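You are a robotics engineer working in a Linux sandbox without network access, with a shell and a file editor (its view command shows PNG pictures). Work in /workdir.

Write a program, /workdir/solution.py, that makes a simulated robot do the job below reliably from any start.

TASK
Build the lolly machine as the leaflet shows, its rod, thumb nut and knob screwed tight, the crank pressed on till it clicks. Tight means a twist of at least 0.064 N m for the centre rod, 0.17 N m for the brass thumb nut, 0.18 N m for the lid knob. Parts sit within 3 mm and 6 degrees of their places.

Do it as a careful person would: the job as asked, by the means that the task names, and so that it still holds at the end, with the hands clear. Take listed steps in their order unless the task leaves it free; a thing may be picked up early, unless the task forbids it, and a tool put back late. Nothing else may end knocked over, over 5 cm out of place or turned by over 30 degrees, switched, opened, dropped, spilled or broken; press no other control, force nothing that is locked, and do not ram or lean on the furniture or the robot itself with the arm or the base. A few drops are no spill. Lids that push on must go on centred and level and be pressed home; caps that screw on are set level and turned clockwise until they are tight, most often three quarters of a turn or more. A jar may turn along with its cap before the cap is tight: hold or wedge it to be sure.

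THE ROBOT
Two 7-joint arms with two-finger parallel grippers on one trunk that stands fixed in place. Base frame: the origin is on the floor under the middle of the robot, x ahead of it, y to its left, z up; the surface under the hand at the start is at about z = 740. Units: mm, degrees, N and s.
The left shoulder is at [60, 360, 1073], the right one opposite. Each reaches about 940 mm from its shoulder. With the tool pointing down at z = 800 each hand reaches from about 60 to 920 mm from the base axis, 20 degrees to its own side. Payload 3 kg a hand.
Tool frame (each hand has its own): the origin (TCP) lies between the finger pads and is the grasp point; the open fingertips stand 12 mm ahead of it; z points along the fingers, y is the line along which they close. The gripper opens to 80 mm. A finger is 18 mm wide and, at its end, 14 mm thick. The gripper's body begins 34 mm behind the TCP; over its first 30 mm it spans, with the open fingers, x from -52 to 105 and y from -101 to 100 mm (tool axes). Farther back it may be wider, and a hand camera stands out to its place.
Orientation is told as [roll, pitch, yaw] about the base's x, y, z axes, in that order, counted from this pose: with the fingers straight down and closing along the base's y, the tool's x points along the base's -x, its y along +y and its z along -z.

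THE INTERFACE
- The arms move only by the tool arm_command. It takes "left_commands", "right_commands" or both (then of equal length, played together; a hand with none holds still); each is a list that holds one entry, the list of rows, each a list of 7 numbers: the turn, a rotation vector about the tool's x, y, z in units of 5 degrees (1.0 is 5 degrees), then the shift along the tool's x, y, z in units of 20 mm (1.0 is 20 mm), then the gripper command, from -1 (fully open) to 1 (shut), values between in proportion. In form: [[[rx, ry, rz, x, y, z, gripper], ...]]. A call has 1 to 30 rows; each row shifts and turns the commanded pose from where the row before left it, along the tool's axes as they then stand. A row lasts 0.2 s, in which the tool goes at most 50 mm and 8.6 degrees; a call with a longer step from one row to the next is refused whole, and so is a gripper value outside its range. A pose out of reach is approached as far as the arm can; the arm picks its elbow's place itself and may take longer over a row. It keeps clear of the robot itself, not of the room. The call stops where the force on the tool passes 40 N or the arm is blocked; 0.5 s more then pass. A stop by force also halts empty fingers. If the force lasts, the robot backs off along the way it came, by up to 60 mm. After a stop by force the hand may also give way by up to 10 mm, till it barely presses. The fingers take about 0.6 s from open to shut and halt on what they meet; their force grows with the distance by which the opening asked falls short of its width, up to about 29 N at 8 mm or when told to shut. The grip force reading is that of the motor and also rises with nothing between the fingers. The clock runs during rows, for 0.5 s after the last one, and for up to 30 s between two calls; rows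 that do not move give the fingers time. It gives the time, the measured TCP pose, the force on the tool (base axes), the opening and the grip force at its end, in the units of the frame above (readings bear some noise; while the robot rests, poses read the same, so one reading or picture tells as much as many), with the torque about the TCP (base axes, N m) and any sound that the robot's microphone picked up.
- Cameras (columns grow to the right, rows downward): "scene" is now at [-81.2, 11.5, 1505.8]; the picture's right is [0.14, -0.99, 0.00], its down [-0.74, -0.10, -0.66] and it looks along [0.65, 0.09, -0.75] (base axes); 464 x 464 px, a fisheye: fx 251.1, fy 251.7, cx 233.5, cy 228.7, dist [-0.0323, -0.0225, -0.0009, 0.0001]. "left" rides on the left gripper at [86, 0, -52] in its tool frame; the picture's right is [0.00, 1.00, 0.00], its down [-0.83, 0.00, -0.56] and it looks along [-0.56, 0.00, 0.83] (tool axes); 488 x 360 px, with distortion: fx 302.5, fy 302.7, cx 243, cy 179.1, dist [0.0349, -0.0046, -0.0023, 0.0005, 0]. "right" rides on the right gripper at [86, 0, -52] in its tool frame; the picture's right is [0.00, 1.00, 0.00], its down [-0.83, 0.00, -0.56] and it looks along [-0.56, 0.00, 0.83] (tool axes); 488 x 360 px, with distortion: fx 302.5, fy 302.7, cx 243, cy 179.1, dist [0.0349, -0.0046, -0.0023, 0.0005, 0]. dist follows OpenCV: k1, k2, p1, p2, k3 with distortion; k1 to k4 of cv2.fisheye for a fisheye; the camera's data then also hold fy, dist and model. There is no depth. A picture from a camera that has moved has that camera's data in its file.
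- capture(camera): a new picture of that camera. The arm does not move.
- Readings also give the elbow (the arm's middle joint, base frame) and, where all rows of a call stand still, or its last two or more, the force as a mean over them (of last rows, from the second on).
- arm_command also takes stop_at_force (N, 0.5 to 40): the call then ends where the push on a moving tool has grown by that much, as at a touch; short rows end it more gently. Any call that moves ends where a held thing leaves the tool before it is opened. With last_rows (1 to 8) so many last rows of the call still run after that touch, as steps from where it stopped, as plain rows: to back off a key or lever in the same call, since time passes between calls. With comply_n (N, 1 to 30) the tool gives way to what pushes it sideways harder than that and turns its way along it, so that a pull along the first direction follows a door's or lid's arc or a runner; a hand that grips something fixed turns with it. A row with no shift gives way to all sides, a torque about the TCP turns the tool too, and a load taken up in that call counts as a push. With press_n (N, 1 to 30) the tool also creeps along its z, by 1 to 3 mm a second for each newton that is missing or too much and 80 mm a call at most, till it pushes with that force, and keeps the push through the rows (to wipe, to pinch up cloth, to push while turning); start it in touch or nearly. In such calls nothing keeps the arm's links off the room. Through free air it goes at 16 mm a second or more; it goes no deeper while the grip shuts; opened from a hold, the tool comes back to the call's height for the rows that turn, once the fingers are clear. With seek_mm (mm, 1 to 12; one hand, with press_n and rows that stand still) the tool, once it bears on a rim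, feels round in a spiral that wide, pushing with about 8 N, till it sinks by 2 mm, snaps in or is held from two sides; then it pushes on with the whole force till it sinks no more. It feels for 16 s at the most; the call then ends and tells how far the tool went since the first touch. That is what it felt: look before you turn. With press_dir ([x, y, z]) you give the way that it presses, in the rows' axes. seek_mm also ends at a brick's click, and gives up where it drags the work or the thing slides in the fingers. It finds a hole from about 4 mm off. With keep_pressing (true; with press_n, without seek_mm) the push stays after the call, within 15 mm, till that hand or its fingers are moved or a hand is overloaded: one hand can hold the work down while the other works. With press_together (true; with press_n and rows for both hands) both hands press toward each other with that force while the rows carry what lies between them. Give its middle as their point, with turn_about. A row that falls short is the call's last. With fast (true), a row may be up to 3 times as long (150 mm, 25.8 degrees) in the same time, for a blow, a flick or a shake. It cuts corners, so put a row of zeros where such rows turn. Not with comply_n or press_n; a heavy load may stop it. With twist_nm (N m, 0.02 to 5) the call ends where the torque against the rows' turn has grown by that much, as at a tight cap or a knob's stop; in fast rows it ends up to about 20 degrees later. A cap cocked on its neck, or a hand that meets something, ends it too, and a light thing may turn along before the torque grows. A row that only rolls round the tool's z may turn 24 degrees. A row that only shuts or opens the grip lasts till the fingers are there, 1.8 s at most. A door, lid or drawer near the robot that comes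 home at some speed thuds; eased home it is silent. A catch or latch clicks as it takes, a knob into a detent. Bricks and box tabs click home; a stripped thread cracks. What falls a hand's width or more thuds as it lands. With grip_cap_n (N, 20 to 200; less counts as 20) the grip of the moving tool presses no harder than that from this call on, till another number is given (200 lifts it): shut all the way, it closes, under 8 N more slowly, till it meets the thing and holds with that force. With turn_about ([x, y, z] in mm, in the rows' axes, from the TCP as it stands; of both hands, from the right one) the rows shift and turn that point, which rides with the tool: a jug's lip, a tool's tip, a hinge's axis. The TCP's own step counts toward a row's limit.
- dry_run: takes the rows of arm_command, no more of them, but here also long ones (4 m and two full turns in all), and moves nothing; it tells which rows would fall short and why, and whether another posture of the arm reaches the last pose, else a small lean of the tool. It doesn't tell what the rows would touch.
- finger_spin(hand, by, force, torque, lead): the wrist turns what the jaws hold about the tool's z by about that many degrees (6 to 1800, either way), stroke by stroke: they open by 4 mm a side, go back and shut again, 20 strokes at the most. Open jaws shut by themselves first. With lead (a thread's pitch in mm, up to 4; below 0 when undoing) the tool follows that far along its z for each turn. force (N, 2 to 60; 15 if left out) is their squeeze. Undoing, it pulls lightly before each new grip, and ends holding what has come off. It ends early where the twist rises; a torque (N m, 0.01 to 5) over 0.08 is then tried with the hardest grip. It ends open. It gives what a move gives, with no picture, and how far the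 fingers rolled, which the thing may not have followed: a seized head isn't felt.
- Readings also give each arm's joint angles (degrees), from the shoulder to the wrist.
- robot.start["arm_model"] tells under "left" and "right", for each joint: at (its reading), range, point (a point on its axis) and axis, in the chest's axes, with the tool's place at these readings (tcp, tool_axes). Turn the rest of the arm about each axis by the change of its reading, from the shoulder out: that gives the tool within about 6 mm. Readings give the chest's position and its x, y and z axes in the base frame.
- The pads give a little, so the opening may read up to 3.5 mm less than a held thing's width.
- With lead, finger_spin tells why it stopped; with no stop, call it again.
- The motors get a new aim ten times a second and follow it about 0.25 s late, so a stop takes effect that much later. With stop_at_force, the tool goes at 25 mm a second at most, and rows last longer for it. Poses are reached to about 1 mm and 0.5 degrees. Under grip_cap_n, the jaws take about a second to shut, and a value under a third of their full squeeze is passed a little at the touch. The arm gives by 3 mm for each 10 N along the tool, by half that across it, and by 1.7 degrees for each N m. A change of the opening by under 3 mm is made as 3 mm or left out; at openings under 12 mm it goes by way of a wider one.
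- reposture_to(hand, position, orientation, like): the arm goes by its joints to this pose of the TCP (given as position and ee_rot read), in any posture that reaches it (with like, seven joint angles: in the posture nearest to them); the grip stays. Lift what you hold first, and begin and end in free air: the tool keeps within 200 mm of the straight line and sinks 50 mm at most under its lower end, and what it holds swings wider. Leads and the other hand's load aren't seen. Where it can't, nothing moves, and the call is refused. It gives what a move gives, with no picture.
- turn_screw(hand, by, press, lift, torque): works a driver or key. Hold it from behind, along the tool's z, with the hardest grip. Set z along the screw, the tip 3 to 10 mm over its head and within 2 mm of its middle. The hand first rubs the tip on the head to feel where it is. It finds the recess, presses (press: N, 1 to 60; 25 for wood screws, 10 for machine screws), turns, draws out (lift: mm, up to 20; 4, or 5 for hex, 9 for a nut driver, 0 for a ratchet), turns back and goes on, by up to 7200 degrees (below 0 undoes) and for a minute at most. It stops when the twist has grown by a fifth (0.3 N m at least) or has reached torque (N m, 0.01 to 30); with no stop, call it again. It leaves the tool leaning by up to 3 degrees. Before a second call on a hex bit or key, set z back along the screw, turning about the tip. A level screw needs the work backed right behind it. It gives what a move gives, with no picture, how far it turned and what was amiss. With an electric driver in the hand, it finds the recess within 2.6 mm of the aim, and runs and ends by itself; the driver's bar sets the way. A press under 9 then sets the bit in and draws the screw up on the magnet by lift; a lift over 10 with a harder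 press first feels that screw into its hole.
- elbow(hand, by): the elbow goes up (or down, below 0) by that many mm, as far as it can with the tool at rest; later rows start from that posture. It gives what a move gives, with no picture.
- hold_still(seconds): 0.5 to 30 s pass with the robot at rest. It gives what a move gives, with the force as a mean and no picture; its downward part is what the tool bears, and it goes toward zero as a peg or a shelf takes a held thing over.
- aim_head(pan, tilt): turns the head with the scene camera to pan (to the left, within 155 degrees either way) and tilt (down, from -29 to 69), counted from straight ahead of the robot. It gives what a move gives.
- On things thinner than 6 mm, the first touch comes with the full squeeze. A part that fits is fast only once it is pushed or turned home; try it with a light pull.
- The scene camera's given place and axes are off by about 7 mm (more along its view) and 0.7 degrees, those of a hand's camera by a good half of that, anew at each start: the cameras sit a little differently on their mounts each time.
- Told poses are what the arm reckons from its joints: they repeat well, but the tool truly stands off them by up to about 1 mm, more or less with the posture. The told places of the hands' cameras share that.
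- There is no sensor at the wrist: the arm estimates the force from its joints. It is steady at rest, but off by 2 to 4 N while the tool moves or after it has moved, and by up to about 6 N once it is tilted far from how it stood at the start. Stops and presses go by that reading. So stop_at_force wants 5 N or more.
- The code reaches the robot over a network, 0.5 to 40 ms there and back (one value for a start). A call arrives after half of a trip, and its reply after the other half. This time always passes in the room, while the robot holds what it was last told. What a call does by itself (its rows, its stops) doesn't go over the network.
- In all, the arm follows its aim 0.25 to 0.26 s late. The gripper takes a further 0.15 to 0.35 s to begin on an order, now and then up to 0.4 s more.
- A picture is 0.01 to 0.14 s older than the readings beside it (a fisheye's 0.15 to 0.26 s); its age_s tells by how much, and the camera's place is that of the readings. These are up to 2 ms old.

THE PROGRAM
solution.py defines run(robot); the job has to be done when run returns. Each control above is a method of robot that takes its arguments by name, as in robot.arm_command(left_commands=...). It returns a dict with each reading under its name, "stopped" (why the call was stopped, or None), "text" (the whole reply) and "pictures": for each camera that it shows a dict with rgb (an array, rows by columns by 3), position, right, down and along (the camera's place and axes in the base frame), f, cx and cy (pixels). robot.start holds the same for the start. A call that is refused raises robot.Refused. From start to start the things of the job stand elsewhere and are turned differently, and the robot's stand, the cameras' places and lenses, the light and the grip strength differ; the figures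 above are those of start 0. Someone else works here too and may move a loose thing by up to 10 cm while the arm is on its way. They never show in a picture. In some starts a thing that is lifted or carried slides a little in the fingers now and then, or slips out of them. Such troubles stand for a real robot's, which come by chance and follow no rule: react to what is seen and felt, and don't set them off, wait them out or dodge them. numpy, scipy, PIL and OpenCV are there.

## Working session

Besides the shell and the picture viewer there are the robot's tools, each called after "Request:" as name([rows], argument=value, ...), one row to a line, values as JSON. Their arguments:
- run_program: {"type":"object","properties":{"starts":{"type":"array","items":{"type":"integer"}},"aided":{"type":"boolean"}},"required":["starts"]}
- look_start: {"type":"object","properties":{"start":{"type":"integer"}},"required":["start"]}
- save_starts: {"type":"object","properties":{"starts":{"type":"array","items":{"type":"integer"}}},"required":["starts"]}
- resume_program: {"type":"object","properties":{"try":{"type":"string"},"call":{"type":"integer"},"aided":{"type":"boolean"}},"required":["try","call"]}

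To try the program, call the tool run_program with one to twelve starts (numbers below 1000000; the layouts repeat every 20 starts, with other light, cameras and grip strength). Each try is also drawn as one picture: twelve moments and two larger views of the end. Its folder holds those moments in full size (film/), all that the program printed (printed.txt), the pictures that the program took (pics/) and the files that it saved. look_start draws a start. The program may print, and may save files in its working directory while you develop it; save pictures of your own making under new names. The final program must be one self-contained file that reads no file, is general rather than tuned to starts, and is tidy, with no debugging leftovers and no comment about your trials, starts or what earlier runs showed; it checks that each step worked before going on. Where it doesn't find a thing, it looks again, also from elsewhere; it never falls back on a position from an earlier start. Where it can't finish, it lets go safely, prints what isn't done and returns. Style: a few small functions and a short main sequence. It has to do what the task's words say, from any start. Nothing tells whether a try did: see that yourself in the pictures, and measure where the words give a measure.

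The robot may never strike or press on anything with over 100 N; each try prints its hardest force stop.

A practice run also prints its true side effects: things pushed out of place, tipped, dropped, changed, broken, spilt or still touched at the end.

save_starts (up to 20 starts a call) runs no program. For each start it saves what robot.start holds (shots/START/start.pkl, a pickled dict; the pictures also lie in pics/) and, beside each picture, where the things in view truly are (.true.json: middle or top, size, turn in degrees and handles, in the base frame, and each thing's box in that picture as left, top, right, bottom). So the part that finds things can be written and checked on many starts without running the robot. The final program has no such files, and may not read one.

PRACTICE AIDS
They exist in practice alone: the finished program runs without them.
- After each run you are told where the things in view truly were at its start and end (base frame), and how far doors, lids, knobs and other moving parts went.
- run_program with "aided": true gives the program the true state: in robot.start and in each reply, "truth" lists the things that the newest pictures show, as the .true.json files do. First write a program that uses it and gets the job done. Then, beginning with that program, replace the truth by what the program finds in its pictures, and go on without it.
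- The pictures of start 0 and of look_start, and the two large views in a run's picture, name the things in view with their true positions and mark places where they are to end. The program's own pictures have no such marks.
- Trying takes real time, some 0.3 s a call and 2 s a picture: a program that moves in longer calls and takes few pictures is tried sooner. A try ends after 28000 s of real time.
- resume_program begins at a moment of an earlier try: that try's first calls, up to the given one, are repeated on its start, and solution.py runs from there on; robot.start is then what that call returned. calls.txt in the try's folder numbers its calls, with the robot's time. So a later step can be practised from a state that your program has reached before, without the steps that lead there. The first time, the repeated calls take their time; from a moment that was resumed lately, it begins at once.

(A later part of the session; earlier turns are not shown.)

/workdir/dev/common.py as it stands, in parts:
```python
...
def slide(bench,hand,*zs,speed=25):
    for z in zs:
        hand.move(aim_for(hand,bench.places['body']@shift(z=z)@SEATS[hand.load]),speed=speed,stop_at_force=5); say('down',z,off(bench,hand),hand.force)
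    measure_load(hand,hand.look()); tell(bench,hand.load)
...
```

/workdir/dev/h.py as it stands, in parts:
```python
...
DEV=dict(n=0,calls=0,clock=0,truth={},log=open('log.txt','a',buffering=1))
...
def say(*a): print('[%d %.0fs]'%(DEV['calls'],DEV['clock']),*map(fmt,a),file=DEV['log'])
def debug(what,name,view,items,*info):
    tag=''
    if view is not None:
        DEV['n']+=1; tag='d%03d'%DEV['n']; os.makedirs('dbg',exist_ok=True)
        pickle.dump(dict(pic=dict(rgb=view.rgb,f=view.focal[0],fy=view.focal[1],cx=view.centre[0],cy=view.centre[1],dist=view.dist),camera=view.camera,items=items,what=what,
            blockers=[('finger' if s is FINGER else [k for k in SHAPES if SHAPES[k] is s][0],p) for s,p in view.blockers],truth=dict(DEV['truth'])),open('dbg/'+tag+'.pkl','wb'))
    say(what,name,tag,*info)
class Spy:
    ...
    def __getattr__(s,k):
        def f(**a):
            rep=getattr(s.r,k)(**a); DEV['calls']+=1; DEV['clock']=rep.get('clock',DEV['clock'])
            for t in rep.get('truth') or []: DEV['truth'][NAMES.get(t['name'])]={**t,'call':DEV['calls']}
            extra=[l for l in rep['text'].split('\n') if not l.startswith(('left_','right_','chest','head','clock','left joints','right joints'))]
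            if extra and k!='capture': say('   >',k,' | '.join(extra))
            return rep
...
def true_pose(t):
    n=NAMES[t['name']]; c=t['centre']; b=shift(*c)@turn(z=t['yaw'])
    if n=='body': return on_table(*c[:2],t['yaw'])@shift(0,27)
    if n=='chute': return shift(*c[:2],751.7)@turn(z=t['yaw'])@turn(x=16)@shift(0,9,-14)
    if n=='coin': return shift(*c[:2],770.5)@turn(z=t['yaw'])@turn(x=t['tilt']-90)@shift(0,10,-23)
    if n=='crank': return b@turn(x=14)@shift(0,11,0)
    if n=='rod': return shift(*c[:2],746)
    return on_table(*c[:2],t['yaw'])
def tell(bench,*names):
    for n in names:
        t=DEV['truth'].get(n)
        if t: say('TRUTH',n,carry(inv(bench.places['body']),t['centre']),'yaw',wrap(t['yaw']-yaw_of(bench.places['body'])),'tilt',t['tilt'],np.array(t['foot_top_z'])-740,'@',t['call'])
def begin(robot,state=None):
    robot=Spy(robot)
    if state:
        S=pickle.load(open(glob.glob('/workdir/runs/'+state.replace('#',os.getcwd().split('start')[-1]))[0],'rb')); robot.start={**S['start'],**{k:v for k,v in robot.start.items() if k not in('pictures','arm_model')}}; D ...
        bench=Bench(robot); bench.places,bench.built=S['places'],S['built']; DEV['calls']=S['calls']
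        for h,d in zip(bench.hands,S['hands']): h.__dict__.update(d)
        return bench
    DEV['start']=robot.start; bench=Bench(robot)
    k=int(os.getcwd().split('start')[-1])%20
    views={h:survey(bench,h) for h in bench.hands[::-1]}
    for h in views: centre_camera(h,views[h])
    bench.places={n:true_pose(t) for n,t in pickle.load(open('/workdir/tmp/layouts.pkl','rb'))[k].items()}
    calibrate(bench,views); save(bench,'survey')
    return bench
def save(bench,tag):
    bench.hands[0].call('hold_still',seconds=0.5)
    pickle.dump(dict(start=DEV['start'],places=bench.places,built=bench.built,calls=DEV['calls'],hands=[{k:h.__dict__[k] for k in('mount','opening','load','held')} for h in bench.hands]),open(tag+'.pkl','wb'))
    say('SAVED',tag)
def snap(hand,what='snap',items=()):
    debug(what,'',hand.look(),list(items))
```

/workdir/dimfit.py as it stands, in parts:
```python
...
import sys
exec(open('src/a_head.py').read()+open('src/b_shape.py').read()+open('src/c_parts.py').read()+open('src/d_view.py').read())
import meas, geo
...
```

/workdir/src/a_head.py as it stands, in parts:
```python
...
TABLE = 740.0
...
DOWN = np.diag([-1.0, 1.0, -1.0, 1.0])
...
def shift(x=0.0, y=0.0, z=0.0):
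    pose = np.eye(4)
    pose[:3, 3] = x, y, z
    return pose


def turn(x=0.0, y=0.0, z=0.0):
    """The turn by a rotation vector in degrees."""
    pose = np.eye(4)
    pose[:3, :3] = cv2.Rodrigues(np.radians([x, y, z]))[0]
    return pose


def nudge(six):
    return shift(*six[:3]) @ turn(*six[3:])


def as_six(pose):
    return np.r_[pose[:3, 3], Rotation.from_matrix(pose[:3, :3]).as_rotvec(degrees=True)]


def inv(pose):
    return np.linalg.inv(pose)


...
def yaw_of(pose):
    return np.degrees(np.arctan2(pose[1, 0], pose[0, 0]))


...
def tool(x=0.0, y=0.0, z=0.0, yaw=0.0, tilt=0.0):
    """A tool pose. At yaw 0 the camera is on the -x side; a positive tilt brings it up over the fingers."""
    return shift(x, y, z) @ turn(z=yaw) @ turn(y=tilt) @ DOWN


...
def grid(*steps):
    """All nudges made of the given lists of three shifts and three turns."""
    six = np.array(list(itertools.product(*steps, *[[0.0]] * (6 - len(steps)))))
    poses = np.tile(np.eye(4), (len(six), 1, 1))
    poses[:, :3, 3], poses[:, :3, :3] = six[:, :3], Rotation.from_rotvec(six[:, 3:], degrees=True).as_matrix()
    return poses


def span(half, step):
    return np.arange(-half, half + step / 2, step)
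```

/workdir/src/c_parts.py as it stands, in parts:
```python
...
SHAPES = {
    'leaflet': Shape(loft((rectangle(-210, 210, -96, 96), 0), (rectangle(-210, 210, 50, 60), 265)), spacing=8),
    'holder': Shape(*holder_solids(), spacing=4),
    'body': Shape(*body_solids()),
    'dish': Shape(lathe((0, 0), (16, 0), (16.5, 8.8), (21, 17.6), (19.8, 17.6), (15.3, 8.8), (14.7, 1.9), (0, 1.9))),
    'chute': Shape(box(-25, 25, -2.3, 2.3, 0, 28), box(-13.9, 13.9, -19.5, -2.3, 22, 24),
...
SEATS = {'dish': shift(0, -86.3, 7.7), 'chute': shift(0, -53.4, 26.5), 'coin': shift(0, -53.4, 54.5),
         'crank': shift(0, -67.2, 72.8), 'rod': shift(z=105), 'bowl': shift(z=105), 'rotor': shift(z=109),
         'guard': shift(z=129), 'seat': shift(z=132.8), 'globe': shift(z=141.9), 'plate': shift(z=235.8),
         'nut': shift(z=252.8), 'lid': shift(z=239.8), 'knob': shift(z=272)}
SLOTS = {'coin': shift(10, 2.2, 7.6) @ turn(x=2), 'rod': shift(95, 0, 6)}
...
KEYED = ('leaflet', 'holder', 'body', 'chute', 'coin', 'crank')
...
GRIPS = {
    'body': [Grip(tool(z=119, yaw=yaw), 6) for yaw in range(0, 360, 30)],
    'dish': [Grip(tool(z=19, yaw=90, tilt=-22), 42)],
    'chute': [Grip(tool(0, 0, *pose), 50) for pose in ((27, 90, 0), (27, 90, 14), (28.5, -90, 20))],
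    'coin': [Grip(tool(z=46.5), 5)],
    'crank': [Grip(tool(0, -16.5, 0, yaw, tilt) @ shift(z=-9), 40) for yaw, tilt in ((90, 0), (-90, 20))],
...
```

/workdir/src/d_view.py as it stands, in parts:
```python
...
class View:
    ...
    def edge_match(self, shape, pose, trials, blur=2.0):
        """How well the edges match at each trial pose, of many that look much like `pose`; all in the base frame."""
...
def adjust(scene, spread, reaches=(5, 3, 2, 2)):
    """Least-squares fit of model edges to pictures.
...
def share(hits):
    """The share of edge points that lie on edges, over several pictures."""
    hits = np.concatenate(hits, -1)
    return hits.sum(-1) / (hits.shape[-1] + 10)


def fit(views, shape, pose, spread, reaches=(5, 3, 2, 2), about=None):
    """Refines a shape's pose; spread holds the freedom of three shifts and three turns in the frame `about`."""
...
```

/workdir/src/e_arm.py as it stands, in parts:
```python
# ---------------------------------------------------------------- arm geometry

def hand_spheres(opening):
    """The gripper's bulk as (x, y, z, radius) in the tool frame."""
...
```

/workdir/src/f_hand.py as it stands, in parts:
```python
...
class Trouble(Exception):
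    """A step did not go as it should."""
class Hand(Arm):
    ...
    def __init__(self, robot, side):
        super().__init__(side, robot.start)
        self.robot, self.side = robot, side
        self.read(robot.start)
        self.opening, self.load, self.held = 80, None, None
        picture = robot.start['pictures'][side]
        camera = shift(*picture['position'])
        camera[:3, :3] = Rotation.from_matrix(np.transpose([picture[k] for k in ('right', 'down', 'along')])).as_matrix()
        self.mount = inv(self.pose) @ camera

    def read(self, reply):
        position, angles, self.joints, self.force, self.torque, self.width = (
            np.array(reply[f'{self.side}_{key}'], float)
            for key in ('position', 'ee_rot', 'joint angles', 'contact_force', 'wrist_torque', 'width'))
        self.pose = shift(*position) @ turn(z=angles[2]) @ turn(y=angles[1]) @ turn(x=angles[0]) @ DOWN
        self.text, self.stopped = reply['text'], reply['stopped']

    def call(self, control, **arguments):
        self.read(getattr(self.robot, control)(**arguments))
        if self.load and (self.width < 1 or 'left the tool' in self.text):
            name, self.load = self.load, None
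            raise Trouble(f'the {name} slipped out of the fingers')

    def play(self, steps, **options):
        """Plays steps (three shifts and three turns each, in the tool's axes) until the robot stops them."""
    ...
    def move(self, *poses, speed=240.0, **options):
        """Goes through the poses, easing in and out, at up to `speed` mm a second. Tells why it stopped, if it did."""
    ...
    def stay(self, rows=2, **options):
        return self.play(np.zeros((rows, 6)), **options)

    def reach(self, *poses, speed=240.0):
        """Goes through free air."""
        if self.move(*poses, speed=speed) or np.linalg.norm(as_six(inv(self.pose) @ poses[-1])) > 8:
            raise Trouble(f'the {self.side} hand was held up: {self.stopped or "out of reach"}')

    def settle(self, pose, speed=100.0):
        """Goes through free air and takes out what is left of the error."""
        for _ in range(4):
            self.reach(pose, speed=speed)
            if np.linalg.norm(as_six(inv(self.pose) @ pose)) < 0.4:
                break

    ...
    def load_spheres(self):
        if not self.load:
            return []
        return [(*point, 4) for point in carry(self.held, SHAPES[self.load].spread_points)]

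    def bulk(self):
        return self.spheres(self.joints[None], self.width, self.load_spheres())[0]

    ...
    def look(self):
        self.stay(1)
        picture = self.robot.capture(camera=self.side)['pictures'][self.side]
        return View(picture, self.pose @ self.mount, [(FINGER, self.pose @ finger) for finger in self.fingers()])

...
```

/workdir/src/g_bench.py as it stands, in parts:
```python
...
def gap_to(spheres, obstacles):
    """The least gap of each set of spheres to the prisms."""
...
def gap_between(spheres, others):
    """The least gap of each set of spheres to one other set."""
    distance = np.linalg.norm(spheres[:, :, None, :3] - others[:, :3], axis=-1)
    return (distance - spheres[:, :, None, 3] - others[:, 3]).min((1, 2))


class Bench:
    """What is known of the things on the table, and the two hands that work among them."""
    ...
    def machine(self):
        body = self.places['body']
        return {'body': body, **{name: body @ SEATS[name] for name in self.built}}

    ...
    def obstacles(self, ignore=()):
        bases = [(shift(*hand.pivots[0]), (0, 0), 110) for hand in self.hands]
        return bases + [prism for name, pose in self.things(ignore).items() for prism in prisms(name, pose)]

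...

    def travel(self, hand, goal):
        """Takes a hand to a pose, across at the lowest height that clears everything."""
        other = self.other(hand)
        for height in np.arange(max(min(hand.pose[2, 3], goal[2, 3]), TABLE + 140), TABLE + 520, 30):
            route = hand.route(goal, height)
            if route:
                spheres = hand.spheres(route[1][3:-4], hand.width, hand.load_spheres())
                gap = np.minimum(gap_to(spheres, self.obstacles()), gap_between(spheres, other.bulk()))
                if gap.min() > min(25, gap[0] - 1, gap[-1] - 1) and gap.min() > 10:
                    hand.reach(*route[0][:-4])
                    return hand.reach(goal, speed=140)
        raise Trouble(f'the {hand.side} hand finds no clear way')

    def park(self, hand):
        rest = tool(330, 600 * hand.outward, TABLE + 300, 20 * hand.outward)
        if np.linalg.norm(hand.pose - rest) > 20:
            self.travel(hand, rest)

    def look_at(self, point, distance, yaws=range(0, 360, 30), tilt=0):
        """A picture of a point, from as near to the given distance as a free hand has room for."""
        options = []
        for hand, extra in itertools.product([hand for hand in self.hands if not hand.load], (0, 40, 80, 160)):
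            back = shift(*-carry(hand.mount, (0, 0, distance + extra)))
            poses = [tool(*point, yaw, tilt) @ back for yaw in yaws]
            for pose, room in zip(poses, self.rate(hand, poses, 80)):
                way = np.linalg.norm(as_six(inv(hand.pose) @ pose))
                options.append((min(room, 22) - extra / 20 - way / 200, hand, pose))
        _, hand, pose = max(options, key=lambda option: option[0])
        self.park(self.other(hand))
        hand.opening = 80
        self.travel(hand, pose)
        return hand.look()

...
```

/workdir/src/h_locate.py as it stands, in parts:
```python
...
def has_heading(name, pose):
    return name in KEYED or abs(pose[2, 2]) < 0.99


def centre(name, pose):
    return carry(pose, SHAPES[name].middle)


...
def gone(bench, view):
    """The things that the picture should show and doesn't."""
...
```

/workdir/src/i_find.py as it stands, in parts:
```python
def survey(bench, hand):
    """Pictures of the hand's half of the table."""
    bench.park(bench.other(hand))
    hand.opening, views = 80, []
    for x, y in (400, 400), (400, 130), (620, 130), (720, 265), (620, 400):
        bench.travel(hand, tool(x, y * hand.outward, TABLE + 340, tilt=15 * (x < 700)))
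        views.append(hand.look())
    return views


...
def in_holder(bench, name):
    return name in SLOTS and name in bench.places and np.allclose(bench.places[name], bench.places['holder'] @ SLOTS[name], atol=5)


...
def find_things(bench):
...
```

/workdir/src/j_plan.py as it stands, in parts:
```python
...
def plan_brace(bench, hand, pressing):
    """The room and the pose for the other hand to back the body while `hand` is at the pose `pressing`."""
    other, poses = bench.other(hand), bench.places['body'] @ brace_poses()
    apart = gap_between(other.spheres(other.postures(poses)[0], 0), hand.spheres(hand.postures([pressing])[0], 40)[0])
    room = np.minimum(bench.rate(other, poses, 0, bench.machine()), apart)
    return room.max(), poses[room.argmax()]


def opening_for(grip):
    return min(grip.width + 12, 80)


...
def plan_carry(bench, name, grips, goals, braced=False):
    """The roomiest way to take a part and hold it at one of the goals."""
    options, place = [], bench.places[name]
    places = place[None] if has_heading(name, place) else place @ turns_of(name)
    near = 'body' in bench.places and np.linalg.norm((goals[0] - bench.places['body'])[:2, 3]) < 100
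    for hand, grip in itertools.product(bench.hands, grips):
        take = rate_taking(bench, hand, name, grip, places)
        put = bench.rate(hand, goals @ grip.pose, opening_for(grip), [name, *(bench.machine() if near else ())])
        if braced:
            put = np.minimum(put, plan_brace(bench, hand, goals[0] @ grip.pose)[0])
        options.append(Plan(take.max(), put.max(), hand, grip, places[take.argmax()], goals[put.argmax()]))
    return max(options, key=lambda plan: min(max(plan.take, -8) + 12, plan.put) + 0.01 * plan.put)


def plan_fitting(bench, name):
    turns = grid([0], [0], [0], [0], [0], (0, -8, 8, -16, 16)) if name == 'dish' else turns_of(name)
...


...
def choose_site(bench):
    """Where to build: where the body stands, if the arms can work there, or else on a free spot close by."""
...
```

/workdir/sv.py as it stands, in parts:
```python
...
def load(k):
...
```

```bash
cd /workdir && for r in 029 030 031; do echo == $r; ./lg $r 260 | head -110; done
```

```text
== 029
[291 0s] plan rotor  left 53.2
[296 504s] measure rotor d001 [ 0.52 -0.59  0.03  0.    0.   -0.  ] 0.88
[302 510s] gripped rotor  21.1 [-2.9  0.8  0.5]
[308 522s] load rotor d002 [ 0.49 -0.08 -0.01  0.08  0.48  0.07] 0.62
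[308 522s] machine  d003 [-0.91 -1.53  0.   -1.11] [0.66 0.   0.   0.   0.   0.42 0.12]
[312 525s] TRUTH rotor [  1.18  -0.05 309.9 ] yaw -163.09 tilt 1 [300. 321.] @ 312
[313 528s] down 130 [ -0.13   0.27 130.23  -0.     0.09 -43.65] [ 1.1  0.8 -0.1]
[314 531s] down 75 [ -0.     0.08  73.83  -0.     0.09 -43.75] [ 1.7 -0.2  0.2]
[316 532s] load rotor d004 [ 0.5  -0.06 -0.   -0.24 -0.95 -0.17] 0.6
[316 532s] TRUTH rotor [  0.18  -0.17 192.9 ] yaw -163.09 tilt 1 [182. 203.] @ 316
[317 536s]    > arm_command stopped in row 16 (left hand): the force on the tool changed by as much as was asked; the commanded pose now lies on the row's line, as far along as the tool got
[317 536s] down 50 [  0.82   0.37  54.06   0.27  -0.63 -43.71] [ 1.3 -0.2  1.3]
[319 536s] load rotor d005 [ 0.35  0.01 -0.    0.07 -0.91  0.08] 0.57
[319 536s] TRUTH rotor [  0.18  -0.17 171.9 ] yaw -163.09 tilt 0 [162. 182.] @ 319
[323 540s] machine  d006 [ 0.24  1.    0.01 -0.19] [0.6  0.13 0.02 0.43 0.56 0.62 0.49 0.65]
[323 540s] TRUTH body [  1.18 -27.22  57.89] yaw 1.1 tilt 0 [  0. 117.] @ 323
[323 540s] TRUTH rotor [  0.82  -0.05 118.89] yaw -163.9 tilt 0 [109. 129.] @ 323
[324 542s] SAVED rotor
[324 542s] plan guard  right 39.97
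[330 556s] measure guard d007 [-0.05 -0.47  0.01  0.    0.   -0.  ] 0.73
[336 562s] gripped guard  21.2 [-1.8  0.5  0.1]
[341 568s] load guard d008 [ 0.67  0.2  -0.    0.22 -0.98  0.34] 0.57
[341 568s] machine  d009 [ 0.81 -0.75  0.    0.82] [0.71 0.   0.   0.   0.   0.24 0.51 0.08]
[345 572s] TRUTH guard [  1.12  -0.19 308.89] yaw 60.29 tilt 1 [300. 318.] @ 345
[346 575s] down 110 [  -0.17   -0.28  110.75   -0.01    0.06 -120.95] [-1.2 -0.5  2.2]
[347 578s] down 50 [   0.11   -0.05   49.85   -0.01    0.06 -120.95] [-2.1 -1.8  0.9]
[349 579s] load guard d010 [-0.02  0.09 -0.01  0.21  0.42  0.31] 0.56
[349 579s] TRUTH guard [  0.12  -0.3  187.89] yaw 60.29 tilt 1 [178. 197.] @ 349
[353 583s] machine  d011 [0.12 0.14 0.01 0.32] [0.49 0.56 0.23 0.45 0.56 0.53 0.69 0.06 0.48]
[353 583s] TRUTH body [ -0.28 -26.61  57.87] yaw -0.04 tilt 0 [  0. 117.] @ 353
[353 583s] TRUTH guard [  0.    -0.43 136.87] yaw 59.96 tilt 0 [129. 146.] @ 353
[354 584s] SAVED guard
[354 584s] plan seat  right 50.16
[358 590s] measure seat d012 [ 0.29 -0.28  0.01  0.    0.    0.  ] 0.45
[364 596s] gripped seat  2.0 [-1.9  1.3  2.3]
[369 604s] load seat d013 [ 0.56 -0.01  0.01 -0.59  0.94  1.09] 0.55
[369 604s] machine  d014 [0.34 0.22 0.01 0.17] [0.49 0.   0.   0.   0.   0.54 0.36 0.44 0.67]
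[373 607s] TRUTH seat [ -0.33  -0.65 310.87] yaw -168.21 tilt 1 [302. 320.] @ 373
[375 614s] down 10 [  -0.29    0.57   11.01   -0.47    0.28 -136.6 ] [-0.6  1.3  0.7]
[377 615s] load seat d015 [ 0.02  0.    0.   -0.42 -0.84  0.14] 0.38
[377 615s] TRUTH seat [  0.56   0.44 150.87] yaw -168.21 tilt 1 [142. 159.] @ 377
[378 617s]    > arm_command stopped in row 9 (right hand): the force on the tool changed by as much as was asked; the commanded pose now lies on the row's line, as far along as the tool got
[378 617s] down -3 [   0.12    0.46    0.48   -0.08   -0.44 -137.01] [-0.7  0.4  2.2]
[380 618s] load seat d016 [0.04 0.04 0.   0.21 0.11 0.34] 0.4
[380 618s] TRUTH seat [  0.56   0.44 140.87] yaw -168.21 tilt 0 [133. 149.] @ 380
[384 623s] machine  d017 [ 0.33 -0.05 -0.   -0.34] [0.53 0.42 0.   0.39 0.35 0.54 0.05 0.5  0.62 0.35]
[384 623s] TRUTH body [ -0.86 -26.78  57.87] yaw 0.13 tilt 0 [  0. 117.] @ 384
[384 623s] TRUTH seat [  0.23   0.49 140.87] yaw -167.87 tilt 0 [133. 149.] @ 384
[385 624s] SAVED seat
[385 624s] plan globe  right 53.99
[389 631s] measure globe d018 [-0.72 -0.8  -0.05  0.    0.   -0.  ] 0.47
[392 635s] gripped globe  58.8 [ 0.2 -0.4  3.5]
[397 642s] load globe d019 [ 0.09 -0.16  0.    0.34 -0.69 -0.08] 0.56
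[397 642s] machine  d020 [0. 0. 0. 0.] [0. 0. 0. 0. 0. 0. 0. 0. 0. 0.]
[401 644s] TRUTH globe [ -0.77   0.38 351.87] yaw 75.13 tilt 1 [301. 404.] @ 401
[403 652s] down 12 [ -0.32  -1.57  10.8   -0.48   0.   179.53] [-0.8 -0.5 -0.9]
[405 652s] load globe d021 [0.1  0.1  0.01 0.12 0.08 0.15] 0.62
[405 652s] TRUTH globe [ -1.55  -1.71 201.87] yaw 75.13 tilt 1 [151. 253.] @ 405
[406 655s]    > arm_command stopped in row 9 (right hand): the force on the tool changed by as much as was asked; the commanded pose now lies on the row's line, as far along as the tool got
[406 655s] down -3 [  0.09  -0.22   0.94   0.02   0.24 179.26] [-1.1  0.1  0.3]
[408 656s] load globe d022 [ 0.06 -0.    0.01  0.24 -0.09  0.21] 0.61
[408 656s] TRUTH globe [ -0.66  -0.61 191.87] yaw 75.13 tilt 0 [142. 242.] @ 408
[412 659s] machine  d023 [-0.63 -0.04  0.06  0.3 ] [0.   0.   0.   0.   0.   0.51 0.   0.   0.   0.   0.51]
[412 659s] TRUTH body [ -0.38 -26.74  57.82] yaw -0.16 tilt 0 [  0. 117.] @ 412
[412 659s] TRUTH globe [ -0.04  -0.57 191.82] yaw 74.84 tilt 0 [142. 242.] @ 412
[413 660s] SAVED globe
[413 660s] plan plate  right 34.19
[417 666s] measure plate d024 [0.24 0.15 0.01 0.   0.   0.  ] 0.71
[423 672s] gripped plate  20.9 [-0.2  0.1 -0.3]
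[428 680s] load plate d025 [ 1.08 -0.04  0.01 -0.09  1.08 -0.02] 0.55
[428 680s] machine  d026 [-0.31 -0.56  0.05 -0.08] [0.56 0.68 0.63 0.37 0.23 0.59 0.   0.   0.   0.36 0.58]
[432 683s] TRUTH plate [  1.17   1.08 308.77] yaw 44.92 tilt 1 [299. 318.] @ 432
[433 686s] down 12 [-0.04  0.42 10.94  0.3   0.33 44.95] [-1.7  0.7  1.9]
[435 687s] load plate d027 [-0.01  0.13  0.01  0.32  0.31  0.02] 0.48
[435 687s] TRUTH plate [  1.17   1.08 253.77] yaw 44.92 tilt 1 [245. 263.] @ 435
[436 689s]    > arm_command stopped in row 9 (right hand): the force on the tool changed by as much as was asked; the commanded pose now lies on the row's line, as far along as the tool got
[436 689s] down -3 [ 0.56 -0.43  1.64 -0.12 -0.05 45.02] [-1.8  0.5  2.2]
[438 690s] load plate d028 [-0.09 -0.11  0.   -0.    0.64  0.01] 0.52
[438 690s] TRUTH plate [  1.27   0.09 243.77] yaw 44.92 tilt 0 [236. 253.] @ 438
[442 693s] machine  d029 [ 0.11 -0.16  0.06 -0.07] [0.52 0.   0.78 0.38 0.3  0.17 0.   0.   0.   0.   0.65 0.41]
[442 693s] TRUTH body [ -0.11 -26.03  57.71] yaw -0.01 tilt 0 [  0. 117.] @ 442
[442 693s] TRUTH plate [  1.16   0.25 243.71] yaw 44.99 tilt 0 [236. 253.] @ 442
[443 694s] SAVED plate
[443 694s] plan nut  left 23.36
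[449 707s] measure nut d030 [ 0.75 -0.05  0.    0.    0.   -0.  ] 0.77
[455 713s] gripped nut  21.8 [0.7 1.7 0.5]
[460 722s] load nut d031 [ 0.22 -0.07  0.   -0.07 -0.13  0.  ] 0.72
[460 722s] machine  d032 [ 1.35  0.7   0.04 -1.53] [0.45 0.54 0.76 0.3  0.39 0.73 0.   0.   0.   0.   0.34 0.64]
[464 725s] TRUTH nut [ -0.18  -0.46 305.67] yaw -81.48 tilt 0 [299. 314.] @ 464
[465 727s]    > arm_command stopped in row 10 (left hand): the force on the tool changed by as much as was asked; the commanded pose now lies on the row's line, as far along as the tool got
[465 727s] down 0 [ -0.41   0.17  35.97   0.24  -0.26 -13.58] [0.7 1.2 0.2]
[467 728s] load nut d033 [-0.02  0.01  0.    0.09  0.18  0.  ] 0.72
[467 728s] TRUTH nut [ -0.18  -0.46 294.67] yaw -81.48 tilt 0 [288. 302.] @ 467
[468 729s] SAVED nut0
== 030
[468 0s] [[-164.  164.]
 [ -99.   99.]
 [-164.  164.]
 [   6.  174.]
 [-164.  164.]
 [ -33.  179.]
 [-209.  119.]]
[469 749s]    > finger_spin fingers rolled: 130.0 | strokes: 2 | stopped: the grip shut on nothing
[469 749s] [-0.82  0.31 31.36 -0.   -0.06 36.42] [ 16.8  36.3  21.2  73.1 -13.   72.8 -23.1]
[471 750s] snap  d001
[471 750s] TRUTH nut [ -1.17  -0.59 266.67] yaw 148.52 tilt 0 [260. 275.] @ 471
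[472 750s] [ 18.   36.1  19.6  73.  -11.9  72.7 -13.5]
[473 752s] [30.1 34.7  2.  73.4 -1.2 71.7 91.4]
[475 758s] [ -1.48   1.12  31.06   0.01   0.21 -83.88] [   6.    40.4   37.9   72.4  -24.4   75.1 -138.1] [-2.2  4.1  0.9]
[478 762s] [ -0.29   0.27  30.56   0.1    0.09 156.52] [30.7 34.8  1.4 73.2 -0.9 72.1 91.1]
[480 763s] snap  d002
[480 763s] TRUTH nut [ -1.3    0.4  266.67] yaw 148.52 tilt 0 [260. 275.] @ 480
[480 763s] TRUTH body [ -0.74 -26.76  57.67] yaw 1.52 tilt 0 [  0. 117.] @ 480
[482 769s]    > arm_command stopped in row 10 (left hand): the torque grew by the amount asked; the commanded pose is now the measured one
[482 769s] [ -0.7    0.12  30.76   0.09   0.14 -12.68] [ 13.3  37.3  26.5  73.  -16.5  73.3 -70.4] [-0.1  1.6 -0.3]
[484 774s]    > arm_command left hand out of reach, approached as far as the arm can: row 11 (row 11: joint 7 at its end (1 is at the shoulder); short by 1.0 mm and 14.0 degrees)
[485 775s] [   0.8     0.11   29.26   -0.08    0.01 -147.08] [  72.2   84.9 -107.6   68.3   91.5  108.3  118.7]
[487 776s] snap  d003
[487 776s] TRUTH nut [ -1.3    0.4  266.67] yaw 148.52 tilt 0 [260. 275.] @ 487
[487 776s] TRUTH body [ -0.74 -26.76  57.67] yaw 1.52 tilt 0 [  0. 117.] @ 487
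[489 780s] [  0.63  -0.74  29.16   0.13   0.22 -27.18] [  72.9   83.8 -106.1   68.8   89.8  107.  -121.5] [-0.3  1.8 -0.2]
[492 785s] [   0.26   -0.4    29.06   -0.03    0.3  -146.98] [  72.9   83.8 -106.1   68.9   89.8  107.   118.5]
[494 785s] snap  d004
[494 785s] TRUTH nut [ -1.17  -0.59 266.67] yaw 148.52 tilt 0 [260. 275.] @ 494
[494 785s] TRUTH body [ -0.74 -26.76  57.67] yaw 1.52 tilt 0 [  0. 117.] @ 494
[495 786s] SAVED nut1
== 031
[469 733s]    > arm_command the left tool went since the first touch: [0.1, 0.5, -27.3] | stopped in row 3 (left hand): it sank and bears again, or is held from two sides; the commanded pose is now the measured one
[469 733s] sought [ -1.3   -0.     7.66  -0.11   0.16 -13.48] [0.1 1.5 0.7]
[470 734s]    > arm_command stopped in row 2 (left hand): the force on the tool changed by as much as was asked; the commanded pose now lies on the row's line, as far along as the tool got
[470 734s] down 12 [ -1.3    0.02   7.66  -0.01   0.15 -13.48] [ 0.4  2.1 -0.1]
[472 735s] load nut d001 [-0.16  0.43  0.    0.01  0.2   0.01] 0.56
[472 735s] TRUTH nut [ -1.17  -0.59 266.67] yaw -81.48 tilt 0 [260. 275.] @ 472
[473 736s]    > arm_command stopped in row 4 (left hand): the force on the tool changed by as much as was asked; the commanded pose now lies on the row's line, as far along as the tool got
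[473 736s] down 0 [ -1.1    0.39   7.66  -0.09   0.36 -13.49] [0.2 1.7 0.7]
[475 737s] load nut d002 [ 0.02  0.03  0.    0.04  0.05 -0.  ] 0.57
[475 737s] TRUTH nut [ -1.3    0.4  266.67] yaw -81.48 tilt 0 [260. 275.] @ 475
[476 800s]    > finger_spin fingers rolled: 1030.0 | strokes: 7
[476 800s] [  -1.08    0.      3.96   -0.31    0.55 -143.79] [   3.    43.1   42.2   74.5  -29.1   73.3 -195.5]
[478 800s] snap  d003
[478 800s] TRUTH nut [ -1.17  -0.59 263.67] yaw -31.48 tilt 0 [257. 271.] @ 478
[478 800s] TRUTH body [ -0.74 -26.76  57.67] yaw 1.52 tilt 0 [  0. 117.] @ 478
[479 861s]    > finger_spin fingers rolled: 900.0 | strokes: 6
[479 861s] [  -1.15   -0.19    1.66    0.36    1.05 -143.89] [   3.3   42.    40.8   76.   -28.    71.4 -196. ]
[481 862s] snap  d004
[481 862s] TRUTH nut [ -1.17  -0.59 260.67] yaw 148.52 tilt 0 [254. 268.] @ 481
[481 862s] TRUTH body [ -0.61 -27.75  57.67] yaw 1.52 tilt 0 [  0. 117.] @ 481
[482 897s]    > finger_spin fingers rolled: 223.0 | strokes: 4 | stopped: the twist at the wrist rose to the torque asked for
[482 897s] [-1.77  0.01 -0.04  0.01  0.72 18.91] [ 20.8  36.5  15.   76.2 -10.   68.7 -42. ]
[484 898s] snap  d005
[484 898s] TRUTH nut [ -1.17  -0.59 259.67] yaw -93.48 tilt 0 [253. 267.] @ 484
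[484 898s] TRUTH body [ -0.61 -27.75  57.67] yaw 1.52 tilt 0 [  0. 117.] @ 484
[485 899s] SAVED nut1
[489 902s] machine  d006 [-1.55 -0.61  0.02  1.07] [0.36 0.6  0.42 0.41 0.33 0.35 0.   0.   0.   0.   0.4  0.39 0.62]
[489 902s] TRUTH body [  0.43 -27.15  57.65] yaw 0.45 tilt 0 [  0. 117.] @ 489
[489 902s] TRUTH nut [  0.38   0.01 259.65] yaw -94.55 tilt 0 [253. 267.] @ 489
[490 904s] SAVED nut
[490 904s] plan lid  right 11.08
[496 916s] measure lid d007 [-0.17 -0.18  0.04  0.    0.   -0.  ] 0.71
[502 922s] gripped lid  67.2 [-1.8  0.5  1.4]
[507 931s] load lid d008 [-1.1  -0.17 -0.    0.15 -0.57 -0.03] 0.52
[507 931s] machine  d009 [ 0.35 -0.76  0.01  0.46] [0.56 0.45 0.53 0.51 0.09 0.   0.   0.   0.   0.   0.56 0.45 0.37]
[511 934s] TRUTH lid [ -0.96   0.67 318.64] yaw 29.99 tilt 1 [302. 336.] @ 511
[513 941s] down -3 [ 0.05  0.07 -4.15  0.46 -0.44 44.61] [-0.4 -1.4  1.4]
[515 942s] load lid d010 [ 0.06  0.   -0.01 -0.26 -0.56 -0.03] 0.6
[515 942s] TRUTH lid [ -0.85  -0.33 256.64] yaw 29.99 tilt 1 [240. 274.] @ 515
[519 946s] machine  d011 [-0.33  0.1  -0.02  0.  ] [0.66 0.58 0.33 0.5  0.19 0.37 0.   0.   0.   0.   0.53 0.   0.   0.21]
[519 946s] TRUTH body [  0.19 -26.49  57.66] yaw -0.02 tilt 0 [  0. 117.] @ 519
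[519 946s] TRUTH lid [  0.36   0.67 255.66] yaw 29.98 tilt 0 [240. 272.] @ 519
[520 947s] SAVED lid
[520 947s] plan knob  right 27.46
[524 954s] measure knob d012 [ 0.3  -0.08 -0.    0.    0.   -0.  ] 0.63
[530 960s] gripped knob  26.5 [-1.2 -0.4  1.2]
[535 968s] load knob d013 [-0.69 -0.01 -0.   -0.03  0.17  0.  ] 0.54
[535 968s] machine  d014 [-0.01 -0.01 -0.02  0.24] [0.58 0.5  0.61 0.43 0.14 0.37 0.   0.   0.   0.   0.53 0.   0.   0.22]
[536 970s] TRUTH knob [  0.38   0.68 309.67] yaw -75.25 tilt 1 [299. 321.] @ 536
[537 973s] down 0 [-0.16  0.17 -0.02 -0.34 -0.18 44.94] [-0.6  0.9 -1. ]
[539 974s] load knob d015 [ 0.18 -0.01  0.   -0.05  0.72  0.  ] 0.5
[539 974s] TRUTH knob [  0.38   0.68 286.67] yaw -75.25 tilt 0 [276. 297.] @ 539
[540 975s] SAVED knob0
[541 1037s]    > finger_spin fingers rolled: 930.0 | strokes: 6
[541 1037s] [ 0.47  0.38 -3.74 -0.21  1.48 14.44] [ 35.2  30.4  -8.5  82.    5.2  67.9 107.2]
[543 1038s] snap  d016
[543 1038s] TRUTH knob [  0.38   0.68 282.67] yaw 76.75 tilt 0 [273. 294.] @ 543
[543 1038s] TRUTH body [  0.1  -26.49  57.67] yaw -0.25 tilt 0 [  0. 117.] @ 543
[544 1072s]    > finger_spin fingers rolled: 174.0 | strokes: 4 | stopped: the twist at the wrist rose to the torque asked for
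[544 1072s] [  -0.61    0.23   -3.63    0.9    -0.21 -172.75] [ 14.6  31.4  18.5  81.8  -9.9  68.3 -57.3]
[546 1073s] snap  d017
[546 1073s] TRUTH knob [  0.38   0.68 282.67] yaw -102.25 tilt 0 [272. 293.] @ 546
[546 1073s] TRUTH body [  0.1  -26.49  57.67] yaw -0.25 tilt 0 [  0. 117.] @ 546
[547 1074s] SAVED knob1
[551 1077s] machine  d018 [ 1.33  0.33 -0.   -1.76] [0.44 0.5  0.3  0.49 0.3  0.   0.   0.   0.   0.   0.45 0.   0.   0.26 0.17]
[551 1077s] TRUTH body [ -0.41 -26.84  57.68] yaw 1.51 tilt 0 [  0. 117.] @ 551
[551 1077s] TRUTH knob [ -0.96   0.32 282.68] yaw -100.49 tilt 0 [272. 293.] @ 551
[552 1078s] SAVED knob
```

```bash
cd /workdir && python3 - <<'E'
import re
p='src/g_bench.py'; s=open(p).read()
old=s[s.index('    def travel('):s.index('    def park(')]
new='''    def travel(self, hand, goal, opening=None):
        """Takes a hand to a pose, across at the lowest height that clears everything; the jaws move on the way down."""
        options, other = [(4, None)], self.other(hand).bulk()
        for height in np.arange(max(min(hand.pose[2, 3], goal[2, 3]), TABLE + 140), TABLE + 520, 30):
            route = hand.route(goal, height)
            if route:
                spheres = hand.spheres(route[1][3:-4], hand.width, hand.load_spheres())
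                apart = gap_between(spheres, other)
                apart = apart.min() + max(26 - max(min(apart[[0, -1]]), 10), 0)
                options.append((min(gap_to(spheres, self.obstacles()).min(), apart, 25), route[0]))
                if options[-1][0] == 25:
                    break
        gap, poses = max(options, key=lambda option: option[0])
        if gap < 25: debug('tight travel', hand.side, None, None, gap)
        if poses is None:
            raise Trouble(f'the {hand.side} hand finds no clear way')
        hand.reach(*poses[:-4])
        hand.opening = hand.opening if opening is None else opening
        hand.reach(goal, speed=140)

'''
s=s.replace(old,new)
s=s.replace('''        hand.opening = 80
        self.travel(hand, pose)
''','''        self.travel(hand, pose, 80)
''')
open(p,'w').write(s)
p='src/i_find.py'; s=open(p).read()
s=s.replace("    hand.opening, views = 80, []\n","    views = []\n").replace("tilt=15 * (x < 700)))","tilt=15 * (x < 700)), 80)")
open(p,'w').write(s)
p='src/j_plan.py'; s=open(p).read()
s=s.replace("min(max(plan.take, -8) + 12, plan.put) + 0.01 * plan.put)","min(max(plan.take, -8) + 12, plan.put) + 0.01 * (plan.put + plan.take))")
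open(p,'w').write(s)
p='src/d_view.py'; s=open(p).read()
s=s.replace('''

# ---------------------------------------------------------------- arm geometry''','''

def refit(views, shape, pose, spread, about, nudges):
    """Fits a shape where it should be, and also after the likeliest of the nudges in case that it has moved."""
    trials = about @ nudges @ inv(about) @ pose
    rough = trials[share([view.edge_match(shape, pose, trials) for view in views]).argmax()]
    stayed, moved = (fit(views, shape, start, spread, (8, 5, 3, 2, 2), about) for start in (pose, rough))
    debug('   refit', '', None, None, stayed[1], moved[1], as_six(inv(about) @ moved[0] @ inv(stayed[0]) @ about))
    return moved if moved[1] > stayed[1] + 0.08 else stayed


# ---------------------------------------------------------------- arm geometry''')
open(p,'w').write(s)
E
cat > src/k_handle.py <<'E'
def measure(bench, views, name):
    """Refines the place of a part that is about to be taken; the last picture must still show it there."""
    place, shape = bench.places[name], SHAPES[name]
    lean, heading = 2 * (name == 'rod' and in_holder(bench, name)), has_heading(name, place)
    nudges = grid(span(8, 1), span(8, 1), [0], [0], [0], span(12 * heading, 3))
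    pose, edges = refit(views, shape, place, (3, 3, 0.1, lean, lean, 4 * heading), shift(*place[:3, 3]), nudges)
    last = fit(views[-1:], shape, pose, (0.1, 0.1), (2,))[1]
    debug('measure', name, views[-1], [(name, pose)], as_six(inv(place) @ pose), edges, last, gone(bench, views[-1]))
    if last < 0.25:
        raise Trouble(f'the {name} is not where it was')
    bench.places[name] = pose


def take(bench, name, plan):
    hand, grip, views = plan.hand, plan.grip, []
    bench.places[name] = plan.place
    bench.park(bench.other(hand))
    bench.travel(hand, shift(z=65) @ plan.place @ grip.pose, 80)
    for height in 25, 0:
        views.append(hand.look())
        measure(bench, views, name)
        hand.opening, goal = opening_for(grip), bench.places[name] @ grip.pose
        if hand.move(shift(z=height) @ goal, speed=60, stop_at_force=8):
            raise Trouble(f'something is in the way of the {name}')
    hand.settle(goal)
    hand.grip(0)
    debug('gripped', name, None, None, hand.width, grip.width, hand.force)
    if hand.width < 1 or abs(hand.width - grip.width) > 3.5:
        hand.grip(opening_for(grip))
        raise Trouble(f'the fingers missed the {name}')
    hand.load, hand.held, hand.origin = name, inv(grip.pose), bench.places.pop(name)
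    hand.reach(shift(z=45 if name in SLOTS else 20) @ goal, speed=80)


def measure_load(hand, view):
    """Finds how the load sits in the fingers, where it may have slid."""
    name = hand.load
    spread = (1, 0.1, 0.05, 0.05, 3, 0.05) if name == 'coin' else (1, 0.5, 0.05, 1, 3, 1)
    nudges = grid(span(9, 1), [0], np.arange(-3, 12), [0], span(18, 3))
    pose, edges = refit([view], SHAPES[name], hand.pose @ hand.held, spread, hand.pose, nudges)
    debug('load', name, view, [(name, pose)], as_six(inv(hand.pose) @ pose @ inv(hand.held)), edges, hand.width)
    hand.held = inv(hand.pose) @ pose
    view.blockers.append((SHAPES[name], pose))


def aim_for(hand, goal):
    """The tool pose that brings the held part to a goal; a round part keeps the tool's heading."""
    if not has_heading(hand.load, goal):
        goal = goal @ turn(z=yaw_of(inv(goal) @ hand.pose @ hand.held))
    return goal @ inv(hand.held)


def let_go(hand, extra=10):
    hand.load = None
    hand.grip(min(float(hand.width) + extra, 80))
    hand.reach(shift(z=30) @ hand.pose, speed=80)


def set_down(bench, hand, goal):
    """Puts the load on the table."""
    name = hand.load
    bench.travel(hand, shift(z=45 if name in SLOTS else 20) @ goal @ inv(hand.held))
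    measure_load(hand, hand.look())
    hand.move(*(aim_for(hand, shift(z=z) @ goal) for z in (15, -5)), speed=25, stop_at_force=5)
    debug('set down', name, None, None, as_six(inv(goal) @ hand.pose @ hand.held), hand.force)
    bench.places[name] = goal
    let_go(hand)


# ---------------------------------------------------------------- building

E
cat > src/l_build.py <<'E'
# Where each part is lined up, from its seat; and, if the hand can't follow it all the way, how high it is let slide.
STARTS = {name: shift(z=z) for name, z in dict(dish=20, chute=66, coin=38, rod=20, bowl=195, rotor=191, guard=171, seat=170,
                                               globe=160, plate=65, nut=47, lid=61, knob=27).items()} | {'crank': shift(y=-16)}
SLIDES = {'chute': 42, 'coin': 13, 'rotor': 62, 'guard': 48}
Thread = collections.namedtuple('Thread', 'pitch turns torque')
THREADS = {'rod': Thread(1.0, 6, 0.11), 'nut': Thread(1.25, 6, 0.23), 'knob': Thread(1.25, 3, 0.24)}


def measure_machine(bench, view):
    body, names = bench.places['body'], list(bench.machine())

    def moved(values):
        return body @ nudge([*values[:2], 0, 0, 0, values[2]])

    values, hits = adjust(lambda v: [(view, SHAPES[name], inv(view.camera) @ moved(v) @ SEATS.get(name, np.eye(4)))
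                                     for name in names], (3, 3, 2), (8, 5, 3, 2, 2))
    bench.places['body'] = moved(values)
    debug('machine', '', view, list(bench.machine().items()), values, share(hits), sum(map(len, hits)), np.array([share([h]) for h in hits]))


def offset(bench, hand):
    """How far the load is from its seat, in the machine's axes."""
    return (inv(bench.places['body'] @ SEATS[hand.load]) @ hand.pose @ hand.held)[:3, 3]


def aim_at_seat(bench, hand, away):
    return aim_for(hand, bench.places['body'] @ away @ SEATS[hand.load])


def line_up(bench, hand, away):
    """Holds the load at an offset from its seat, going by a picture that shows both."""
    view = hand.look()
    measure_load(hand, view)
    measure_machine(bench, view)
    hand.settle(aim_at_seat(bench, hand, away))


def fetch(bench, name):
    plan = plan_fitting(bench, name)
    debug('plan', name, None, None, plan.hand.side, plan.take, plan.put, [grip is plan.grip for grip in GRIPS[name]].index(True))
    take(bench, name, plan)
    body = bench.places['body']
    bench.travel(plan.hand, shift(z=15) @ body @ STARTS[name] @ inv(body) @ plan.goal @ plan.grip.pose)
    line_up(bench, plan.hand, STARTS[name])
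    return plan.hand


def lower(bench, hand):
    """Lowers the load to its seat or its thread, feeling round where it catches on the way."""
    name, caught = hand.load, np.inf
    end = THREADS[name].pitch * THREADS[name].turns if name in THREADS else SLIDES.get(name, 0)
    line_up(bench, hand, STARTS[name])
    for _ in range(8):
        hand.move(aim_at_seat(bench, hand, shift(z=SLIDES.get(name, end - 6))), speed=25, stop_at_force=5)
        gap = offset(bench, hand)[2]
        debug('lowered', name, None, None, offset(bench, hand), hand.force)
        if gap < end + 3:
            return
        if gap < caught - 2:
            hand.reach(shift(z=4) @ hand.pose, speed=50)
            line_up(bench, hand, shift(z=gap + 4))
        else:
            hand.stay(3, press_n=6, seek_mm=3, press_dir=list(-hand.pose[2, :3]))
        caught = gap
    raise Trouble(f'the {name} does not go down')


def slot_in(bench, hand):
    """Enters a plate corner first, along the slot's back wall, and lowers it as far as the fingers can follow."""
    corner = [(-17.5, -2, 4, 11), (-17.5, -2, -4.5, 11), (-17.5, 1, -4.5, 11), (-25.2, 1, -4.5, 11),
              (-25.8, 1, -5, 6), (-25.8, 0.6, -6, 3), (-25, 0, -8, 0)]
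    for _ in range(3):
        line_up(bench, hand, STARTS[hand.load])
        mouth = bench.places['body'] @ shift(0, -53.4, 82)
        path = [aim_for(hand, mouth @ shift(x, y, z) @ turn(y=-lean) @ shift(x=25)) for x, y, z, lean in corner]
        hand.settle(path[0])
        if not any(hand.move(pose, speed=25, stop_at_force=10) for pose in path[1:]):
            hand.move(aim_at_seat(bench, hand, shift(z=SLIDES[hand.load])), speed=25, stop_at_force=8)
        debug('slotted', hand.load, None, None, offset(bench, hand), hand.force)
        if not hand.stopped:
            return
        hand.reach(shift(z=12) @ hand.pose, speed=50)
    raise Trouble(f'the {hand.load} does not enter its slot')


def brace(bench, hand):
    """Backs the body with the other hand's fingertips."""
    other, back = bench.other(hand), bench.places['body'][:3, 1]
    room, pose = plan_brace(bench, hand, aim_at_seat(bench, hand, np.eye(4)))
    debug('brace', '', None, None, room, as_six(inv(bench.places['body']) @ pose @ inv(DOWN)))
    bench.travel(other, shift(*25 * back) @ pose, 0)
    other.move(shift(*-2 * back) @ pose, speed=15, stop_at_force=5)


def press_on(bench, hand):
    """Pushes the crank on its shaft until it clicks."""
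    brace(bench, hand)
    line_up(bench, hand, shift(y=-11))
    back, other = bench.places['body'][:3, 1], bench.other(hand)
    for _ in range(16):
        hand.play([np.r_[2 * back @ hand.pose[:3, :3], 0, 0, 0]])
        debug('push', '', None, None, offset(bench, hand), hand.force @ bench.places['body'][:3, :3])
        if 'snap' in hand.text or hand.stopped:
            break
    hand.stay(2, press_n=1, press_dir=list(back @ hand.pose[:3, :3]))
    let_go(hand)
    other.reach(shift(*25 * back) @ other.pose, speed=80)
    bench.park(other)


def tighten(bench, hand):
    """Screws the load down until the twist is reached twice running."""
    name, hand.load, tight = hand.load, None, 0
    thread = THREADS[name]
    for _ in range(thread.turns + 3):
        hand.call('finger_spin', hand=hand.side, by=45 if tight else 720, force=25, torque=thread.torque, lead=thread.pitch)
        hand.opening, tight = float(hand.width), (tight + 1) * ('rose to the torque' in hand.text)
        debug('spun', name, None, None, as_six(inv(bench.places['body'] @ SEATS[name]) @ hand.pose @ inv(GRIPS[name][0].pose)), hand.joints[6])
        measure_machine(bench, hand.look())
        if tight == 2:
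            return
        hand.settle(tool(*bench.places['body'][:2, 3], hand.pose[2, 3], yaw_of(hand.pose @ DOWN)))
    raise Trouble(f'the {name} does not get tight')


def inspect(bench, name):
    body = bench.places['body']
    front = SEATS[name][1, 3] < 0
    view = bench.look_at(centre(name, body @ SEATS[name]), 190, yaw_of(body) + 90 + span(45 if front else 180, 15))
    measure_machine(bench, view)
    debug('inspect', name, view, list(bench.machine().items()))


def install(bench, name):
    hand = fetch(bench, name)
    if name == 'crank':
        press_on(bench, hand)
    else:
        (slot_in if name in ('chute', 'coin') else lower)(bench, hand)
        if name in THREADS:
            tighten(bench, hand)
        let_go(hand, 4.5 if name == 'coin' else 10)
    bench.built.append(name)
    inspect(bench, name)


def place_body(bench):
    site = choose_site(bench)
    if site is not bench.places['body']:
        plan = plan_carry(bench, 'body', GRIPS['body'], site[None])
        take(bench, 'body', plan)
        set_down(bench, plan.hand, site)
    measure_machine(bench, bench.look_at(centre('body', site), 250, yaw_of(site) + 90 + span(45, 15)))

E
python3 - <<'E'
p='/workdir/dev/h.py'; s=open(p).read()
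a=s.index("    DEV['start']=robot.start; bench=Bench(robot)"); b=s.index("def save(")
s=s[:a]+"""    DEV['start']=robot.start; bench=Bench(robot)
    find_things(bench); save(bench,'survey')
    k=int(os.getcwd().split('start')[-1])%20
    for n,t in pickle.load(open('/workdir/tmp/layouts.pkl','rb'))[k].items():
        e=as_six(inv(true_pose(t))@bench.places[n])
        if np.linalg.norm(e[:3])>2.5 or n in KEYED and abs(e[5])>3: say('SURVEY OFF',n,e)
    return bench
"""+s[b:]
s=s.replace("bench.places,bench.built=S['places'],S['built'];","bench.__dict__.update(S['bench']);")
s=s.replace("places=bench.places,built=bench.built,","bench={k:v for k,v in bench.__dict__.items() if k!='hands'},")
s=s.replace("for k in('mount','opening','load','held')}","for k in('mount','opening','load','held','origin')}")
s=s.replace("            if extra and k!='capture': say('   >',k,' | '.join(extra))","            if extra and k!='capture': say('   >',k,' | '.join(extra).replace('the force on the tool changed by as much as was asked; the commanded pose now lies on the row\\'s line, as far along as the tool got','TOUCH'))")
open(p,'w').write(s+'\n')
p='/workdir/src/f_hand.py'; s=open(p).read()
s=s.replace("self.opening, self.load, self.held = 80, None, None","self.opening, self.load, self.held, self.origin = 80, None, None, None")
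open(p,'w').write(s)
E
cat > dev/m1.py <<'E'
def run(robot):
    bench=begin(robot)
    try:
        place_body(bench); tell(bench,'body'); save(bench,'body')
        for name in SEATS:
            install(bench,name); tell(bench,'body',name); save(bench,name)
        for h in bench.hands: bench.park(h)
        say('DONE')
    except Trouble as t:
        say('TROUBLE',t); save(bench,'trouble')
        for h in bench.hands: snap(h)
        bench.hands[0].robot.capture(camera='scene')
E
./build.sh dev/m1.py && echo ok
```

```text
ok
```

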